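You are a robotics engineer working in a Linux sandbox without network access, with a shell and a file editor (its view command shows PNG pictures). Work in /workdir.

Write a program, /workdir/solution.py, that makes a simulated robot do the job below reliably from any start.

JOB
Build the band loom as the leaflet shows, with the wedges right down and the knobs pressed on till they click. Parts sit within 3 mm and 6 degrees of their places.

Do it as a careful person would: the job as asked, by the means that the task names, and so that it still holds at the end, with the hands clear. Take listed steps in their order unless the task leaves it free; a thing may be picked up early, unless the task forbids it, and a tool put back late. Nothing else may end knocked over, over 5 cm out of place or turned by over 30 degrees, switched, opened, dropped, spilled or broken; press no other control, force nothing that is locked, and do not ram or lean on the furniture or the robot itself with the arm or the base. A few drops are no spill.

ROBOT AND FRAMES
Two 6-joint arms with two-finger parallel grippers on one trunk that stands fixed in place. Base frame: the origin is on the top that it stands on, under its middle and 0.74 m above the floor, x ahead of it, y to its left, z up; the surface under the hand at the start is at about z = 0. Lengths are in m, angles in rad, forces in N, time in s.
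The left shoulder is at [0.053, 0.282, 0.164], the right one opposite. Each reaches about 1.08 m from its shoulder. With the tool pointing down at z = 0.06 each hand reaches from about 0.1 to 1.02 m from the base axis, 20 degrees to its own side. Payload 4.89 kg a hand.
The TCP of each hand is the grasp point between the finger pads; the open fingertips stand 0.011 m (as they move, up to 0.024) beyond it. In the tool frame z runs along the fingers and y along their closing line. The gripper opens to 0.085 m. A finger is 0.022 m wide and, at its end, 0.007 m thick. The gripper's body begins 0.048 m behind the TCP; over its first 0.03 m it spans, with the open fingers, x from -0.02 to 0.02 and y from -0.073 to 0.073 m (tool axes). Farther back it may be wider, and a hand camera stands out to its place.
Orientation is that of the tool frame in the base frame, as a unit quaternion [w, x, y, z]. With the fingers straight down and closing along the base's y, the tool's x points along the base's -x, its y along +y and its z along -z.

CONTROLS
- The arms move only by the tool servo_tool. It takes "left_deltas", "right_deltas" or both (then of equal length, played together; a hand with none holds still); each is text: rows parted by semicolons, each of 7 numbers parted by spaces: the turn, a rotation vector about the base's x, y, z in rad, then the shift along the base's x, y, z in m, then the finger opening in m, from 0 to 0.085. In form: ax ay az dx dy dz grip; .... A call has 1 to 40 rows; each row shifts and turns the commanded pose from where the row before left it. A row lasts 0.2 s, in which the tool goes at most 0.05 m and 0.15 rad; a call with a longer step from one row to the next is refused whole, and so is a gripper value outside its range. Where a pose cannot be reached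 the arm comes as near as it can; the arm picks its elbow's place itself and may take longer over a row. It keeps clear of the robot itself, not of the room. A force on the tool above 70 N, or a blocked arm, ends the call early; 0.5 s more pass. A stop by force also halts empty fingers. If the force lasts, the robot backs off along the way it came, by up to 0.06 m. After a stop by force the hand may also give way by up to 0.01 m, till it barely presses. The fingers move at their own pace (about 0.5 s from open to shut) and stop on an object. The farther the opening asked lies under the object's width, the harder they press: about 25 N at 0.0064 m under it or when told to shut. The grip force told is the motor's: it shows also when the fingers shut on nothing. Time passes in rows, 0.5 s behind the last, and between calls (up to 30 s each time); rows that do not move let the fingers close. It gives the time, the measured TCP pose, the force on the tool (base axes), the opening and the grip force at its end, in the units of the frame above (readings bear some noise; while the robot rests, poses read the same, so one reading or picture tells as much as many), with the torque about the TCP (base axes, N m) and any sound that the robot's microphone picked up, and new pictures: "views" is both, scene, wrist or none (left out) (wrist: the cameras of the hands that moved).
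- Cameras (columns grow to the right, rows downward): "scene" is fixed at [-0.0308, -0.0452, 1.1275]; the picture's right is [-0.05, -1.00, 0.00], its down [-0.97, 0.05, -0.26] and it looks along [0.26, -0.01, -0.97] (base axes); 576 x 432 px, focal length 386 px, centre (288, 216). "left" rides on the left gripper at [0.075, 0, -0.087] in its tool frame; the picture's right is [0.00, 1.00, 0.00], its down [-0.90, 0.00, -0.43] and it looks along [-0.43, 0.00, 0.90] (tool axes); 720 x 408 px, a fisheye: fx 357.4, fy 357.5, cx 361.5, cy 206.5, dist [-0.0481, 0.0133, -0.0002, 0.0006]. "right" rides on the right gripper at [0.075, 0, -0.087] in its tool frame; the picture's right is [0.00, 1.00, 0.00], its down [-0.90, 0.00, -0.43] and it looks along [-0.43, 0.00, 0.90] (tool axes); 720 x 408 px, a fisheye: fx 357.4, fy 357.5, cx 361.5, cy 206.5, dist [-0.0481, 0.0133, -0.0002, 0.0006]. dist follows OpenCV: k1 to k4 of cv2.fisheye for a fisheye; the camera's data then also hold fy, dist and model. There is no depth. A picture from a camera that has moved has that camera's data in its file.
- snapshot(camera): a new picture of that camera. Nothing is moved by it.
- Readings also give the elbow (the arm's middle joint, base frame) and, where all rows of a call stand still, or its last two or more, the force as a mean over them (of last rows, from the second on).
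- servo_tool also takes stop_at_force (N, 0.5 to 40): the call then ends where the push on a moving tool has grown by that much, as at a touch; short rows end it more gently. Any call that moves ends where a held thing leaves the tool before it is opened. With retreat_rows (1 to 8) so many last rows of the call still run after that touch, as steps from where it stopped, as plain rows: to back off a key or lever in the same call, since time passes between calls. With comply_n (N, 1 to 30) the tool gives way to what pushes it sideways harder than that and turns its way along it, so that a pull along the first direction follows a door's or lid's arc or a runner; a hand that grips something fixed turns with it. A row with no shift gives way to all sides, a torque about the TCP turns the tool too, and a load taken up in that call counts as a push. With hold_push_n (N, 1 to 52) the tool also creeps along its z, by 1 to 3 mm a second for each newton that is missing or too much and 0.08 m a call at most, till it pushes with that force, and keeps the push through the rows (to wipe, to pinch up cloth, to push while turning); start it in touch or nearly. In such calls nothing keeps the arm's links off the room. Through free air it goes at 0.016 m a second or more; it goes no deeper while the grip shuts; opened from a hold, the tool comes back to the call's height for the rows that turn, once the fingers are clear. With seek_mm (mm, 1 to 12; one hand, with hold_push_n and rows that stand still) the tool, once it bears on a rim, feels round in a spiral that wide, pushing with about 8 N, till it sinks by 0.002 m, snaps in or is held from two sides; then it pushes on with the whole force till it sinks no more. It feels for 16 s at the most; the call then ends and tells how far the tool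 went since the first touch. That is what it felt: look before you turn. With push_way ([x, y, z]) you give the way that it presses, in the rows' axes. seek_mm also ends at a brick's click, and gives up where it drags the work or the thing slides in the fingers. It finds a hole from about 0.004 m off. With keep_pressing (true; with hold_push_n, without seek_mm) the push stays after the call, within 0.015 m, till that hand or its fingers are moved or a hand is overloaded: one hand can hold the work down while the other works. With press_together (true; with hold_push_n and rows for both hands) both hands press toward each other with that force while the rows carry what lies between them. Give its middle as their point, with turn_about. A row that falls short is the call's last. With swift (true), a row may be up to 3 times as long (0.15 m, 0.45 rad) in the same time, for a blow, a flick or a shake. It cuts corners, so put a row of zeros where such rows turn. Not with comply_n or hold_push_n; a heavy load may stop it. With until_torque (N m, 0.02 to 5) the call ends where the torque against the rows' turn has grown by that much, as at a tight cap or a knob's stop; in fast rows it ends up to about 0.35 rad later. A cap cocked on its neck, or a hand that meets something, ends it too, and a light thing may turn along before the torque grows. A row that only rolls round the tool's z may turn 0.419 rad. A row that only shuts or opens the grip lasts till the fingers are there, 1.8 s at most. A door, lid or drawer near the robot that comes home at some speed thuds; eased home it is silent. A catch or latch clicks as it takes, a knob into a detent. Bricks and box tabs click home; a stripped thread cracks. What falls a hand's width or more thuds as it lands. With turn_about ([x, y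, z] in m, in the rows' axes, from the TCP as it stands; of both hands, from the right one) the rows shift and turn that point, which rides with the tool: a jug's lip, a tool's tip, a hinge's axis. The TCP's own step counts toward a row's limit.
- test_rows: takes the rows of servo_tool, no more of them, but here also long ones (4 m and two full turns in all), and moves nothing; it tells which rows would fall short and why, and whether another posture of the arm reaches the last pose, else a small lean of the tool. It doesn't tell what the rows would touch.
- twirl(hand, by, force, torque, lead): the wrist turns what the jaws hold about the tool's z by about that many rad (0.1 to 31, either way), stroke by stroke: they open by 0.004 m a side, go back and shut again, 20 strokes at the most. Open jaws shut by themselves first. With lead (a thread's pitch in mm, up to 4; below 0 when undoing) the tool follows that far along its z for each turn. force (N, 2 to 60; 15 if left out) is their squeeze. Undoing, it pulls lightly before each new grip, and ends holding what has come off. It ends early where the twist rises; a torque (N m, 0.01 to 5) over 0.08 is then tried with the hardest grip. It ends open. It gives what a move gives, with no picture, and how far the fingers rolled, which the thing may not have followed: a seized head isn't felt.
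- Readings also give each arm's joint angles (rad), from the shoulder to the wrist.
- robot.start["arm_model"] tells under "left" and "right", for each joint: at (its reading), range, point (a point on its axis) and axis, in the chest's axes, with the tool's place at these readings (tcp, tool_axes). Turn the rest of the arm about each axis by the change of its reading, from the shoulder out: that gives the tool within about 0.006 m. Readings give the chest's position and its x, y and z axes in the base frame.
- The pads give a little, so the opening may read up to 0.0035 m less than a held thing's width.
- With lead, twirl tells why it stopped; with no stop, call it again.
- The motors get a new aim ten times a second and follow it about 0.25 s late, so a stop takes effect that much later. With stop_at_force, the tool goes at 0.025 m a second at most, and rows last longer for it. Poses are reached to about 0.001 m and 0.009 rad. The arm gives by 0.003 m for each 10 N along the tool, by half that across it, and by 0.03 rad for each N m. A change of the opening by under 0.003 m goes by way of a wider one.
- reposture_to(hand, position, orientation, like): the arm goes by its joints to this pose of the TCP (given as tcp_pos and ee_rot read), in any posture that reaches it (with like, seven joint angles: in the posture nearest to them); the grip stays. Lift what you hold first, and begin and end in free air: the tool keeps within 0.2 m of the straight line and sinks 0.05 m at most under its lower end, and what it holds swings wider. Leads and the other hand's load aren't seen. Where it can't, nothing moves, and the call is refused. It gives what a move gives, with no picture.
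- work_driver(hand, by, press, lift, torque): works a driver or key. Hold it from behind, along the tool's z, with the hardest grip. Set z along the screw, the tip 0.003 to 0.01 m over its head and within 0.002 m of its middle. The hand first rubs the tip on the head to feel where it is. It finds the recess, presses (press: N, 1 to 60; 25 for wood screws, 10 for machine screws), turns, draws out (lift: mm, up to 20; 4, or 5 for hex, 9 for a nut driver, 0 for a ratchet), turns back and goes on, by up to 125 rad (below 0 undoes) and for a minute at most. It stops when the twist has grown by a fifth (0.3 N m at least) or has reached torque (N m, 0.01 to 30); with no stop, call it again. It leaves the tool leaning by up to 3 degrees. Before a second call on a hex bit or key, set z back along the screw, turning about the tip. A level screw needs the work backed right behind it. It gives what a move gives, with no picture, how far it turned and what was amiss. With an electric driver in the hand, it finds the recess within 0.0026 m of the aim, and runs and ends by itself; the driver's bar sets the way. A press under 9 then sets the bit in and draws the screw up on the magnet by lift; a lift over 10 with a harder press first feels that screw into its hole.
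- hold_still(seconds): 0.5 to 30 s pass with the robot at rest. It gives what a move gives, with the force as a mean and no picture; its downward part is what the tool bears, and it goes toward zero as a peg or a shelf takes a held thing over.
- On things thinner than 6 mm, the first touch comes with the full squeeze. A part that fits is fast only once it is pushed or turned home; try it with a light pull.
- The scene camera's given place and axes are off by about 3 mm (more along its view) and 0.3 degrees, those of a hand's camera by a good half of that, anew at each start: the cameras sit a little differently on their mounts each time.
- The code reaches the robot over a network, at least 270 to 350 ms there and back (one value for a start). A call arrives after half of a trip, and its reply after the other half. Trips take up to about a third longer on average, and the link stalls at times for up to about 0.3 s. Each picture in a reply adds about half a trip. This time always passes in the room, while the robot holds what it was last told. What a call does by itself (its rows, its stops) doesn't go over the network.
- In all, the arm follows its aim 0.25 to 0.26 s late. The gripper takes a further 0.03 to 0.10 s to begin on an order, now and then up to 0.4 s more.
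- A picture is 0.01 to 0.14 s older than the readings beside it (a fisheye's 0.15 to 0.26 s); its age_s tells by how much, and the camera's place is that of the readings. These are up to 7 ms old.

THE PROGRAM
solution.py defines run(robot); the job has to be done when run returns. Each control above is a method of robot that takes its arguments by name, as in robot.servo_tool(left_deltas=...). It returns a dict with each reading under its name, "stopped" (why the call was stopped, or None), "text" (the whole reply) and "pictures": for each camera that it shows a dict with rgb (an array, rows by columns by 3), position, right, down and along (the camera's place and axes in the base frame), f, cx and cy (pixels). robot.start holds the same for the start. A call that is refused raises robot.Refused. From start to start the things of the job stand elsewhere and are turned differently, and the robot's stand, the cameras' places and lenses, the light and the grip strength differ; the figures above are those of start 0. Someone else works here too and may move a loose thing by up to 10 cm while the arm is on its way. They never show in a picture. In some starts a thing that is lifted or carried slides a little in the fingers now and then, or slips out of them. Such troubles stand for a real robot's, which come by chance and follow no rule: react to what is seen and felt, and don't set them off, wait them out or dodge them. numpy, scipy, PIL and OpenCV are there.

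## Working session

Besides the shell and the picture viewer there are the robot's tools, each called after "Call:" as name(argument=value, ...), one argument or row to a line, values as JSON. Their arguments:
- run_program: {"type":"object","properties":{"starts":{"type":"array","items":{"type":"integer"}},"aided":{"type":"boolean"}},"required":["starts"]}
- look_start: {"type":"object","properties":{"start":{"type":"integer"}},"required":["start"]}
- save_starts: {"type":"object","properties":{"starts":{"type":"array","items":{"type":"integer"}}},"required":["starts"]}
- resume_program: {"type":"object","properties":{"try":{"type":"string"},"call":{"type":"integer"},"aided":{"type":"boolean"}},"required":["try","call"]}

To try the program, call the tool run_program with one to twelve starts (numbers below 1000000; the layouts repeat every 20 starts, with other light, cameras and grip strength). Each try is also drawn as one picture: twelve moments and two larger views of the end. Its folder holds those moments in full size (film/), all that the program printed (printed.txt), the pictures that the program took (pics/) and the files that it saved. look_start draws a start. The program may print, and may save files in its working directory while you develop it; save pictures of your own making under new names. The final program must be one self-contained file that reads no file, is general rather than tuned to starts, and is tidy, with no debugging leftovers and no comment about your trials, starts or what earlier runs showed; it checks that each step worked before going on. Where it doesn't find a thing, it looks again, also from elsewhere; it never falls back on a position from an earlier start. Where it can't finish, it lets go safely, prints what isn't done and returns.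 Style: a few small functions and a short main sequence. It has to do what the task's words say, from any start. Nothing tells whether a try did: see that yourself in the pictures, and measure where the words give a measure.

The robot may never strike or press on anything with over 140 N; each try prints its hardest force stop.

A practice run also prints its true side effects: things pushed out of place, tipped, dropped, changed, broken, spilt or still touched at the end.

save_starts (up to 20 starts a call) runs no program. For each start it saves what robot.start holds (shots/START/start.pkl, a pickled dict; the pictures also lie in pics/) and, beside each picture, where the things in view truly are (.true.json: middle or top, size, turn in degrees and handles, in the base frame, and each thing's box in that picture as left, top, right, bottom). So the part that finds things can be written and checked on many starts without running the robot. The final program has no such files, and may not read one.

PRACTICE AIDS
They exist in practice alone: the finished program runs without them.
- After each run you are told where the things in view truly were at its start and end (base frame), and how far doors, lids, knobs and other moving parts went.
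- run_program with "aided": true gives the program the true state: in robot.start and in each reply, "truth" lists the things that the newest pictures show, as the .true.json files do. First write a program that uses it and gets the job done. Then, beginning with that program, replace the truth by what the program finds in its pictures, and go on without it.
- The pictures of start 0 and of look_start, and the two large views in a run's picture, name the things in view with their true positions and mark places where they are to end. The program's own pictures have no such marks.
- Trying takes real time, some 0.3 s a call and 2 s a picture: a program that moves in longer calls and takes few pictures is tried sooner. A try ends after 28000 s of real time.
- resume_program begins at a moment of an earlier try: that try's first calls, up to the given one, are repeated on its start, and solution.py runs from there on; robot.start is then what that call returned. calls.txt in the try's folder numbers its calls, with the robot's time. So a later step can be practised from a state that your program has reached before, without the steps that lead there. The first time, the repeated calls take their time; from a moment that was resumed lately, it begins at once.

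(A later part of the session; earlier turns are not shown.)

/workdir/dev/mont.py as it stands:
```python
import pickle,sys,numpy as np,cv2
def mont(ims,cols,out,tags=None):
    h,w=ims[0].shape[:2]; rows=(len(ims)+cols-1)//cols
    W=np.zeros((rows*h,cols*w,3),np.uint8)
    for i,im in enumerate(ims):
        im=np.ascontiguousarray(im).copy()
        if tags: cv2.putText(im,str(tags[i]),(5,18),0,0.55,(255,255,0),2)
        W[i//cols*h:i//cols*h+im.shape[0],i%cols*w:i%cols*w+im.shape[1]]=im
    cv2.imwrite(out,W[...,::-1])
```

Call:
run_program(
  starts=[0,1,2,3,4,5,6,7,8,9],
  aided=true,
)

```text
start 0: the program ran to its end; ended at 10 s after 9 calls; force stops 0; side effects: none; picture: runs/013_start0/film.png
truly, at the start (base frame, m): loom base middle [0.29, -0.06, 0.016], turned -102.0 degrees; loom side middle [0.296, 0.104, 0.033], turned -99.0 degrees; loom side middle [0.335, -0.229, 0.033], turned -88.0 degrees; loom wedge middle [0.159, 0.182, 0.045], turned -83.0 degrees; loom wedge middle [0.208, 0.188, 0.045], turned -83.0 degrees; loom wedge middle [0.258, 0.194, 0.045], turned -83.0 degrees; loom wedge middle [0.308, 0.2, 0.045], turned -83.0 degrees; heddle middle [0.225, 0.26, 0.05], turned 7.0 degrees; loom beam middle [0.318, -0.287, 0.02], turned -89.0 degrees; loom beam middle [0.319, -0.342, 0.02], turned -89.0 degrees; stick shuttle middle [0.269, -0.504, 0.014], turned 4.0 degrees; beam knob middle [0.441, 0.007, 0.008], turned -9.0 degrees; beam knob middle [0.463, -0.137, 0.008], turned -81.0 degrees; loom leaflet middle [0.599, -0.07, 0.133], turned -90.0 degrees; beam holder middle [0.327, -0.339, 0.013], turned -89.0 degrees; yarn peg middle [0.43, 0.38, 0.058], turned -90.0 degrees
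truly, at the end (base frame, m): loom base middle [0.29, -0.06, 0.016], turned -102.0 degrees; loom side middle [0.296, 0.104, 0.033], turned -99.0 degrees; loom side middle [0.335, -0.229, 0.033], turned -88.0 degrees; loom wedge middle [0.159, 0.182, 0.045], turned -83.0 degrees; loom wedge middle [0.208, 0.188, 0.045], turned -83.0 degrees; loom wedge middle [0.258, 0.194, 0.045], turned -83.0 degrees; loom wedge middle [0.308, 0.2, 0.045], turned -83.0 degrees; heddle middle [0.225, 0.26, 0.05], turned 7.0 degrees; loom beam middle [0.318, -0.287, 0.02], turned -89.0 degrees; loom beam middle [0.319, -0.342, 0.02], turned -89.0 degrees; stick shuttle middle [0.269, -0.504, 0.014], turned 4.0 degrees; beam knob middle [0.441, 0.007, 0.008], turned -9.0 degrees; beam knob middle [0.463, -0.137, 0.008], turned -81.0 degrees; yarn peg middle [0.43, 0.38, 0.058], turned -90.0 degrees; yarn peg middle [0.37, 0.38, 0.058], turned -90.0 degrees; yarn peg middle [0.31, 0.38, 0.058], turned -90.0 degrees

start 1: the program ran to its end; ended at 12 s after 9 calls; force stops 0; side effects: none; picture: runs/013_start1/film.png
truly, at the start (base frame, m): loom base middle [0.301, 0.045, 0.016], turned -95.0 degrees; loom side middle [0.283, 0.209, 0.033], turned -82.0 degrees; loom side middle [0.338, -0.13, 0.033], turned -90.0 degrees; loom wedge middle [0.283, 0.289, 0.045], turned -72.0 degrees; loom wedge middle [0.331, 0.305, 0.045], turned -72.0 degrees; loom wedge middle [0.378, 0.32, 0.045], turned -72.0 degrees; loom wedge middle [0.426, 0.335, 0.045], turned -72.0 degrees; heddle middle [0.333, 0.379, 0.05], turned 18.0 degrees; loom beam middle [0.378, -0.217, 0.02], turned -109.0 degrees; loom beam middle [0.359, -0.269, 0.02], turned -109.0 degrees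; stick shuttle middle [0.35, -0.322, 0.023], turned -19.0 degrees; beam knob middle [0.427, 0.048, 0.008], turned 115.0 degrees; beam knob middle [0.45, -0.024, 0.008], turned -94.0 degrees; yarn peg middle [0.43, 0.48, 0.058], turned -90.0 degrees; yarn peg middle [0.37, 0.48, 0.058], turned -90.0 degrees; wedge holder middle [0.343, 0.348, 0.014], turned -72.0 degrees
truly, at the end (base frame, m): loom base middle [0.301, 0.045, 0.016], turned -95.0 degrees; loom side middle [0.283, 0.209, 0.033], turned -82.0 degrees; loom side middle [0.338, -0.13, 0.033], turned -90.0 degrees; loom wedge middle [0.283, 0.289, 0.045], turned -72.0 degrees; loom wedge middle [0.331, 0.305, 0.045], turned -72.0 degrees; loom wedge middle [0.378, 0.32, 0.045], turned -72.0 degrees; loom wedge middle [0.426, 0.335, 0.045], turned -72.0 degrees; heddle middle [0.333, 0.379, 0.05], turned 18.0 degrees; loom beam middle [0.378, -0.217, 0.02], turned -109.0 degrees; loom beam middle [0.359, -0.269, 0.02], turned -109.0 degrees; stick shuttle middle [0.35, -0.322, 0.023], turned -19.0 degrees; beam knob middle [0.427, 0.048, 0.008], turned 115.0 degrees; beam knob middle [0.45, -0.024, 0.008], turned -94.0 degrees; yarn peg middle [0.43, 0.48, 0.058], turned -90.0 degrees; yarn peg middle [0.37, 0.48, 0.058], turned -90.0 degrees; loom leaflet middle [0.605, 0.064, 0.133], turned -89.0 degrees

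start 2: the program ran to its end; ended at 11 s after 9 calls; force stops 0; side effects: none; picture: runs/013_start2/film.png
truly, at the start (base frame, m): loom base middle [0.241, -0.026, 0.016], turned -172.0 degrees; loom side middle [0.252, 0.135, 0.033], turned -87.0 degrees; loom side middle [0.225, -0.163, 0.033], turned -97.0 degrees; loom wedge middle [0.223, 0.242, 0.045], turned -105.0 degrees; loom wedge middle [0.271, 0.23, 0.045], turned -105.0 degrees; loom wedge middle [0.32, 0.217, 0.045], turned -105.0 degrees; loom wedge middle [0.368, 0.204, 0.045], turned -105.0 degrees; heddle middle [0.313, 0.291, 0.05], turned -15.0 degrees; loom beam middle [0.346, -0.245, 0.02], turned -90.0 degrees; loom beam middle [0.346, -0.3, 0.02], turned -90.0 degrees; stick shuttle middle [0.339, -0.45, 0.014], turned 19.0 degrees; beam knob middle [0.433, 0.076, 0.008], turned -81.0 degrees; beam knob middle [0.425, -0.127, 0.008], turned 177.0 degrees; loom leaflet middle [0.604, -0.045, 0.133], turned -86.0 degrees; beam holder middle [0.355, -0.297, 0.013], turned -90.0 degrees; yarn peg middle [0.43, 0.43, 0.058], turned -90.0 degrees
truly, at the end (base frame, m): loom base middle [0.241, -0.026, 0.016], turned -172.0 degrees; loom side middle [0.252, 0.135, 0.033], turned -87.0 degrees; loom side middle [0.225, -0.163, 0.033], turned -97.0 degrees; loom wedge middle [0.223, 0.242, 0.045], turned -105.0 degrees; loom wedge middle [0.271, 0.23, 0.045], turned -105.0 degrees; loom wedge middle [0.32, 0.217, 0.045], turned -105.0 degrees; loom wedge middle [0.368, 0.204, 0.045], turned -105.0 degrees; heddle middle [0.313, 0.291, 0.05], turned -15.0 degrees; loom beam middle [0.346, -0.245, 0.02], turned -90.0 degrees; loom beam middle [0.346, -0.3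, 0.02], turned -90.0 degrees; stick shuttle middle [0.339, -0.45, 0.014], turned 19.0 degrees; beam knob middle [0.433, 0.076, 0.008], turned -81.0 degrees; beam knob middle [0.425, -0.127, 0.008], turned 177.0 degrees; yarn peg middle [0.43, 0.43, 0.058], turned -90.0 degrees; yarn peg middle [0.37, 0.43, 0.058], turned -90.0 degrees; loom leaflet middle [0.604, -0.045, 0.133], turned -86.0 degrees

start 3: the program ran to its end; ended at 11 s after 9 calls; force stops 0; side effects: none; picture: runs/013_start3/film.png
truly, at the start (base frame, m): loom base middle [0.193, 0.031, 0.016], turned 112.0 degrees; loom side middle [0.325, 0.185, 0.033], turned -90.0 degrees; loom side middle [0.315, -0.138, 0.033], turned -87.0 degrees; loom wedge middle [0.223, 0.233, 0.045], turned -90.0 degrees; loom wedge middle [0.273, 0.233, 0.045], turned -90.0 degrees; loom wedge middle [0.323, 0.233, 0.045], turned -90.0 degrees; loom wedge middle [0.373, 0.234, 0.045], turned -90.0 degrees; heddle middle [0.297, 0.303, 0.05], turned 0.0 degrees; loom beam middle [0.316, -0.223, 0.02], turned -70.0 degrees; loom beam middle [0.335, -0.275, 0.02], turned -70.0 degrees; stick shuttle middle [0.361, -0.322, 0.023], turned 20.0 degrees; beam knob middle [0.365, 0.082, 0.008], turned -108.0 degrees; beam knob middle [0.343, 0.0, 0.008], turned 99.0 degrees; loom leaflet middle [0.602, 0.064, 0.133], turned -90.0 degrees; yarn peg middle [0.43, 0.48, 0.058], turned -90.0 degrees; yarn peg middle [0.37, 0.48, 0.058], turned -90.0 degrees
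truly, at the end (base frame, m): loom base middle [0.193, 0.031, 0.016], turned 112.0 degrees; loom side middle [0.325, 0.185, 0.033], turned -90.0 degrees; loom side middle [0.315, -0.138, 0.033], turned -87.0 degrees; loom wedge middle [0.223, 0.233, 0.045], turned -90.0 degrees; loom wedge middle [0.273, 0.233, 0.045], turned -90.0 degrees; loom wedge middle [0.323, 0.233, 0.045], turned -90.0 degrees; loom wedge middle [0.373, 0.234, 0.045], turned -90.0 degrees; heddle middle [0.297, 0.303, 0.05], turned 0.0 degrees; loom beam middle [0.316, -0.223, 0.02], turned -70.0 degrees; loom beam middle [0.335, -0.275, 0.02], turned -70.0 degrees; stick shuttle middle [0.361, -0.322, 0.023], turned 20.0 degrees; beam knob middle [0.365, 0.082, 0.008], turned -108.0 degrees; beam knob middle [0.343, 0.0, 0.008], turned 99.0 degrees; yarn peg middle [0.43, 0.48, 0.058], turned -90.0 degrees; yarn peg middle [0.37, 0.48, 0.058], turned -90.0 degrees; loom leaflet middle [0.602, 0.064, 0.133], turned -90.0 degrees

start 4: the program ran to its end; ended at 12 s after 9 calls; force stops 0; side effects: none; picture: runs/013_start4/film.png
truly, at the start (base frame, m): loom base middle [0.285, 0.023, 0.016], turned -79.0 degrees; loom side middle [0.3, 0.212, 0.033], turned -89.0 degrees; loom side middle [0.325, -0.125, 0.033], turned -90.0 degrees; loom wedge middle [0.226, 0.295, 0.045], turned -102.0 degrees; loom wedge middle [0.275, 0.285, 0.045], turned -102.0 degrees; loom wedge middle [0.324, 0.274, 0.045], turned -102.0 degrees; heddle middle [0.265, 0.358, 0.05], turned -12.0 degrees; loom beam middle [0.328, -0.183, 0.02], turned -96.0 degrees; loom beam middle [0.322, -0.238, 0.02], turned -96.0 degrees; stick shuttle middle [0.227, -0.397, 0.014],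 turned -168.0 degrees; beam knob middle [0.417, 0.145, 0.008], turned 180.0 degrees; beam knob middle [0.419, -0.029, 0.008], turned -98.0 degrees; loom leaflet middle [0.584, 0.07, 0.133], turned -91.0 degrees; yarn peg middle [0.43, 0.48, 0.058], turned -90.0 degrees; axle post middle [0.43, 0.54, 0.059], turned -90.0 degrees; yarn peg middle [0.37, 0.48, 0.058], turned -90.0 degrees
truly, at the end (base frame, m): loom base middle [0.285, 0.023, 0.016], turned -79.0 degrees; loom side middle [0.3, 0.212, 0.033], turned -89.0 degrees; loom side middle [0.325, -0.125, 0.033], turned -90.0 degrees; loom wedge middle [0.177, 0.306, 0.045], turned -102.0 degrees; loom wedge middle [0.226, 0.295, 0.045], turned -102.0 degrees; loom wedge middle [0.275, 0.285, 0.045], turned -102.0 degrees; loom wedge middle [0.324, 0.274, 0.045], turned -102.0 degrees; heddle middle [0.265, 0.358, 0.05], turned -12.0 degrees; loom beam middle [0.328, -0.183, 0.02], turned -96.0 degrees; loom beam middle [0.322, -0.238, 0.02], turned -96.0 degrees; stick shuttle middle [0.227, -0.397, 0.014], turned -168.0 degrees; beam knob middle [0.417, 0.145, 0.008], turned 180.0 degrees; beam knob middle [0.419, -0.029, 0.008], turned -98.0 degrees; yarn peg middle [0.43, 0.48, 0.058], turned -90.0 degrees; yarn peg middle [0.37, 0.48, 0.058], turned -90.0 degrees; loom leaflet middle [0.584, 0.07, 0.133], turned -91.0 degrees

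start 5: the program ran to its end; ended at 11 s after 9 calls; force stops 0; side effects: none; picture: runs/013_start5/film.png
truly, at the start (base frame, m): loom base middle [0.183, -0.042, 0.016], turned 7.0 degrees; loom side middle [0.246, 0.103, 0.033], turned 89.0 degrees; loom side middle [0.394, -0.17, 0.033], turned -86.0 degrees; loom wedge middle [0.23, 0.21, 0.045], turned -68.0 degrees; loom wedge middle [0.276, 0.229, 0.045], turned -68.0 degrees; loom wedge middle [0.323, 0.247, 0.045], turned -68.0 degrees; loom wedge middle [0.369, 0.265, 0.045], turned -68.0 degrees; heddle middle [0.274, 0.303, 0.05], turned 22.0 degrees; loom beam middle [0.288, -0.246, 0.02], turned -86.0 degrees; loom beam middle [0.291, -0.301, 0.02], turned -86.0 degrees; stick shuttle middle [0.477, -0.364, 0.014], turned 29.0 degrees; beam knob middle [0.428, 0.076, 0.008], turned -74.0 degrees; beam knob middle [0.464, -0.098, 0.008], turned -106.0 degrees; loom leaflet middle [0.613, 0.096, 0.133], turned -91.0 degrees; yarn peg middle [0.43, 0.43, 0.058], turned -90.0 degrees; yarn peg middle [0.37, 0.43, 0.058], turned -90.0 degrees
truly, at the end (base frame, m): loom base middle [0.183, -0.042, 0.016], turned 7.0 degrees; loom side middle [0.246, 0.103, 0.033], turned 89.0 degrees; loom side middle [0.394, -0.17, 0.033], turned -86.0 degrees; loom wedge middle [0.23, 0.21, 0.045], turned -68.0 degrees; loom wedge middle [0.276, 0.229, 0.045], turned -68.0 degrees; loom wedge middle [0.323, 0.247, 0.045], turned -68.0 degrees; loom wedge middle [0.369, 0.265, 0.045], turned -68.0 degrees; heddle middle [0.274, 0.303, 0.05], turned 22.0 degrees; loom beam middle [0.288, -0.246, 0.02], turned -86.0 degrees; loom beam middle [0.291, -0.301, 0.02], turned -86.0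 degrees; stick shuttle middle [0.477, -0.364, 0.014], turned 29.0 degrees; beam knob middle [0.428, 0.076, 0.008], turned -74.0 degrees; beam knob middle [0.464, -0.098, 0.008], turned -106.0 degrees; yarn peg middle [0.43, 0.43, 0.058], turned -90.0 degrees; yarn peg middle [0.37, 0.43, 0.058], turned -90.0 degrees; yarn peg middle [0.31, 0.43, 0.058], turned -90.0 degrees

start 6: the program ran to its end; ended at 11 s after 9 calls; force stops 0; side effects: none; picture: runs/013_start6/film.png
truly, at the start (base frame, m): loom base middle [0.303, -0.051, 0.016], turned -105.0 degrees; loom side middle [0.161, -0.054, 0.033], turned -9.0 degrees; loom side middle [0.321, -0.227, 0.033], turned -92.0 degrees; loom wedge middle [0.14, 0.206, 0.045], turned -110.0 degrees; loom wedge middle [0.187, 0.189, 0.045], turned -110.0 degrees; loom wedge middle [0.234, 0.172, 0.045], turned -110.0 degrees; loom wedge middle [0.281, 0.156, 0.045], turned -110.0 degrees; heddle middle [0.234, 0.247, 0.05], turned -20.0 degrees; loom beam middle [0.334, -0.29, 0.02], turned -91.0 degrees; loom beam middle [0.333, -0.345, 0.02], turned -91.0 degrees; stick shuttle middle [0.471, -0.453, 0.014], turned -2.0 degrees; beam knob middle [0.442, -0.088, 0.008], turned 158.0 degrees; beam knob middle [0.452, -0.155, 0.008], turned 19.0 degrees; loom leaflet middle [0.599, -0.07, 0.133], turned -90.0 degrees; yarn peg middle [0.43, 0.38, 0.058], turned -90.0 degrees; yarn peg middle [0.37, 0.38, 0.058], turned -90.0 degrees
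truly, at the end (base frame, m): loom base middle [0.303, -0.051, 0.016], turned -105.0 degrees; loom side middle [0.161, -0.054, 0.033], turned -9.0 degrees; loom side middle [0.321, -0.227, 0.033], turned -92.0 degrees; loom wedge middle [0.14, 0.206, 0.045], turned -110.0 degrees; loom wedge middle [0.187, 0.189, 0.045], turned -110.0 degrees; loom wedge middle [0.234, 0.172, 0.045], turned -110.0 degrees; loom wedge middle [0.281, 0.156, 0.045], turned -110.0 degrees; heddle middle [0.234, 0.247, 0.05], turned -20.0 degrees; loom beam middle [0.334, -0.29, 0.02], turned -91.0 degrees; loom beam middle [0.333, -0.345, 0.02], turned -91.0 degrees; stick shuttle middle [0.471, -0.453, 0.014], turned -2.0 degrees; beam knob middle [0.442, -0.088, 0.008], turned 158.0 degrees; beam knob middle [0.452, -0.155, 0.008], turned 19.0 degrees; yarn peg middle [0.43, 0.38, 0.058], turned -90.0 degrees; yarn peg middle [0.37, 0.38, 0.058], turned -90.0 degrees; loom leaflet middle [0.599, -0.07, 0.133], turned -90.0 degrees

start 7: the program ran to its end; ended at 11 s after 9 calls; force stops 0; side effects: none; picture: runs/013_start7/film.png
truly, at the start (base frame, m): loom base middle [0.306, 0.079, 0.016], turned -95.0 degrees; loom side middle [0.152, 0.271, 0.033], turned 173.0 degrees; loom side middle [0.195, -0.097, 0.033], turned -107.0 degrees; loom wedge middle [0.291, 0.258, 0.045], turned -81.0 degrees; loom wedge middle [0.341, 0.266, 0.045], turned -81.0 degrees; loom wedge middle [0.39, 0.274, 0.045], turned -81.0 degrees; loom wedge middle [0.439, 0.282, 0.045], turned -81.0 degrees; heddle middle [0.355, 0.339, 0.05], turned 9.0 degrees; loom beam middle [0.26, -0.193, 0.02], turned -99.0 degrees; loom beam middle [0.251, -0.248, 0.02],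 turned -99.0 degrees; stick shuttle middle [0.205, -0.373, 0.014], turned -14.0 degrees; beam knob middle [0.432, 0.12, 0.008], turned 24.0 degrees; beam knob middle [0.394, -0.069, 0.008], turned 73.0 degrees; loom leaflet middle [0.578, 0.042, 0.133], turned -91.0 degrees; yarn peg middle [0.43, 0.48, 0.058], turned -90.0 degrees; axle post middle [0.43, 0.54, 0.059], turned -90.0 degrees
truly, at the end (base frame, m): loom base middle [0.306, 0.079, 0.016], turned -95.0 degrees; loom side middle [0.152, 0.271, 0.033], turned 173.0 degrees; loom side middle [0.195, -0.097, 0.033], turned -107.0 degrees; loom wedge middle [0.291, 0.258, 0.045], turned -81.0 degrees; loom wedge middle [0.341, 0.266, 0.045], turned -81.0 degrees; loom wedge middle [0.39, 0.274, 0.045], turned -81.0 degrees; loom wedge middle [0.439, 0.282, 0.045], turned -81.0 degrees; heddle middle [0.355, 0.339, 0.05], turned 9.0 degrees; loom beam middle [0.26, -0.193, 0.02], turned -99.0 degrees; loom beam middle [0.251, -0.248, 0.02], turned -99.0 degrees; stick shuttle middle [0.205, -0.373, 0.014], turned -14.0 degrees; beam knob middle [0.432, 0.12, 0.008], turned 24.0 degrees; beam knob middle [0.394, -0.069, 0.008], turned 73.0 degrees; loom leaflet middle [0.578, 0.042, 0.133], turned -91.0 degrees; yarn peg middle [0.43, 0.48, 0.058], turned -90.0 degrees; yarn peg middle [0.37, 0.48, 0.058], turned -90.0 degrees

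start 8: the program ran to its end; ended at 13 s after 9 calls; force stops 0; side effects: none; picture: runs/013_start8/film.png
truly, at the start (base frame, m): loom base middle [0.295, -0.258, 0.016], turned -89.0 degrees; loom side middle [0.12, -0.23, 0.033], turned 37.0 degrees; loom side middle [0.294, -0.418, 0.033], turned 94.0 degrees; loom wedge middle [0.234, -0.01, 0.045], turned -87.0 degrees; loom wedge middle [0.284, -0.007, 0.045], turned -87.0 degrees; loom wedge middle [0.334, -0.004, 0.045], turned -87.0 degrees; loom wedge middle [0.383, -0.001, 0.045], turned -87.0 degrees; heddle middle [0.305, 0.064, 0.05], turned 3.0 degrees; loom beam middle [0.309, -0.48, 0.02], turned -94.0 degrees; loom beam middle [0.305, -0.535, 0.02], turned -94.0 degrees; stick shuttle middle [0.454, -0.661, 0.014], turned 173.0 degrees; beam knob middle [0.436, -0.134, 0.008], turned -168.0 degrees; beam knob middle [0.421, -0.248, 0.008], turned -70.0 degrees; beam holder middle [0.314, -0.533, 0.013], turned -94.0 degrees; wedge holder middle [0.306, 0.032, 0.014], turned -87.0 degrees; yarn peg middle [0.37, 0.18, 0.058], turned -90.0 degrees
truly, at the end (base frame, m): loom base middle [0.295, -0.258, 0.016], turned -89.0 degrees; loom side middle [0.12, -0.23, 0.033], turned 37.0 degrees; loom side middle [0.294, -0.418, 0.033], turned 94.0 degrees; loom wedge middle [0.234, -0.01, 0.045], turned -87.0 degrees; loom wedge middle [0.284, -0.007, 0.045], turned -87.0 degrees; loom wedge middle [0.334, -0.004, 0.045], turned -87.0 degrees; loom wedge middle [0.383, -0.001, 0.045], turned -87.0 degrees; heddle middle [0.305, 0.064, 0.05], turned 3.0 degrees; loom beam middle [0.309, -0.48, 0.02], turned -94.0 degrees; loom beam middle [0.305, -0.535, 0.02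], turned -94.0 degrees; stick shuttle middle [0.454, -0.661, 0.014], turned 173.0 degrees; beam knob middle [0.436, -0.134, 0.008], turned -168.0 degrees; beam knob middle [0.421, -0.248, 0.008], turned -70.0 degrees; swift leaflet middle [0.609, 0.5, 0.133], turned -90.0 degrees; yarn peg middle [0.43, 0.18, 0.058], turned -90.0 degrees; yarn peg middle [0.37, 0.18, 0.058], turned -90.0 degrees

start 9: the program ran to its end; ended at 12 s after 9 calls; force stops 0; side effects: none; picture: runs/013_start9/film.png
truly, at the start (base frame, m): loom base middle [0.249, -0.072, 0.016], turned 66.0 degrees; loom side middle [0.332, 0.091, 0.033], turned -88.0 degrees; loom side middle [0.325, -0.225, 0.033], turned -90.0 degrees; loom wedge middle [0.157, 0.145, 0.045], turned -80.0 degrees; loom wedge middle [0.206, 0.154, 0.045], turned -80.0 degrees; loom wedge middle [0.256, 0.162, 0.045], turned -80.0 degrees; loom wedge middle [0.305, 0.171, 0.045], turned -80.0 degrees; heddle middle [0.219, 0.227, 0.05], turned 10.0 degrees; loom beam middle [0.303, -0.277, 0.02], turned -92.0 degrees; loom beam middle [0.301, -0.332, 0.02], turned -92.0 degrees; stick shuttle middle [0.404, -0.474, 0.014], turned -152.0 degrees; beam knob middle [0.396, -0.056, 0.008], turned -98.0 degrees; beam knob middle [0.401, -0.148, 0.008], turned -94.0 degrees; loom leaflet middle [0.579, 0.018, 0.133], turned -87.0 degrees; yarn peg middle [0.43, 0.38, 0.058], turned -90.0 degrees; yarn peg middle [0.37, 0.38, 0.058], turned -90.0 degrees
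truly, at the end (base frame, m): loom base middle [0.249, -0.072, 0.016], turned 66.0 degrees; loom side middle [0.332, 0.091, 0.033], turned -88.0 degrees; loom side middle [0.325, -0.225, 0.033], turned -90.0 degrees; loom wedge middle [0.157, 0.145, 0.045], turned -80.0 degrees; loom wedge middle [0.206, 0.154, 0.045], turned -80.0 degrees; loom wedge middle [0.256, 0.162, 0.045], turned -80.0 degrees; loom wedge middle [0.305, 0.171, 0.045], turned -80.0 degrees; heddle middle [0.219, 0.227, 0.05], turned 10.0 degrees; loom beam middle [0.303, -0.277, 0.02], turned -92.0 degrees; loom beam middle [0.301, -0.332, 0.02], turned -92.0 degrees; stick shuttle middle [0.404, -0.474, 0.014], turned -152.0 degrees; beam knob middle [0.396, -0.056, 0.008], turned -98.0 degrees; beam knob middle [0.401, -0.148, 0.008], turned -94.0 degrees; yarn peg middle [0.43, 0.38, 0.058], turned -90.0 degrees; yarn peg middle [0.37, 0.38, 0.058], turned -90.0 degrees; loom leaflet middle [0.579, 0.018, 0.133], turned -87.0 degrees
```

```bash
cd /workdir
python3 -c "
import sys; sys.path.insert(0,'dev')
from mont import *
ims=[];t=[]
for k,ix in ((7,(0,1,3,4)),(3,(2,3))):
    S=pickle.load(open(f'runs/013_start{k}/shots.pkl','rb'))
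    for i in ix: ims.append(S[i]['pic']['rgb']); t.append((k,i))
mont(ims,2,'a.png',t)"; cat runs/013_start*/log.txt | awk '{print}' | grep -v None | head
```

```text
(no output)
```

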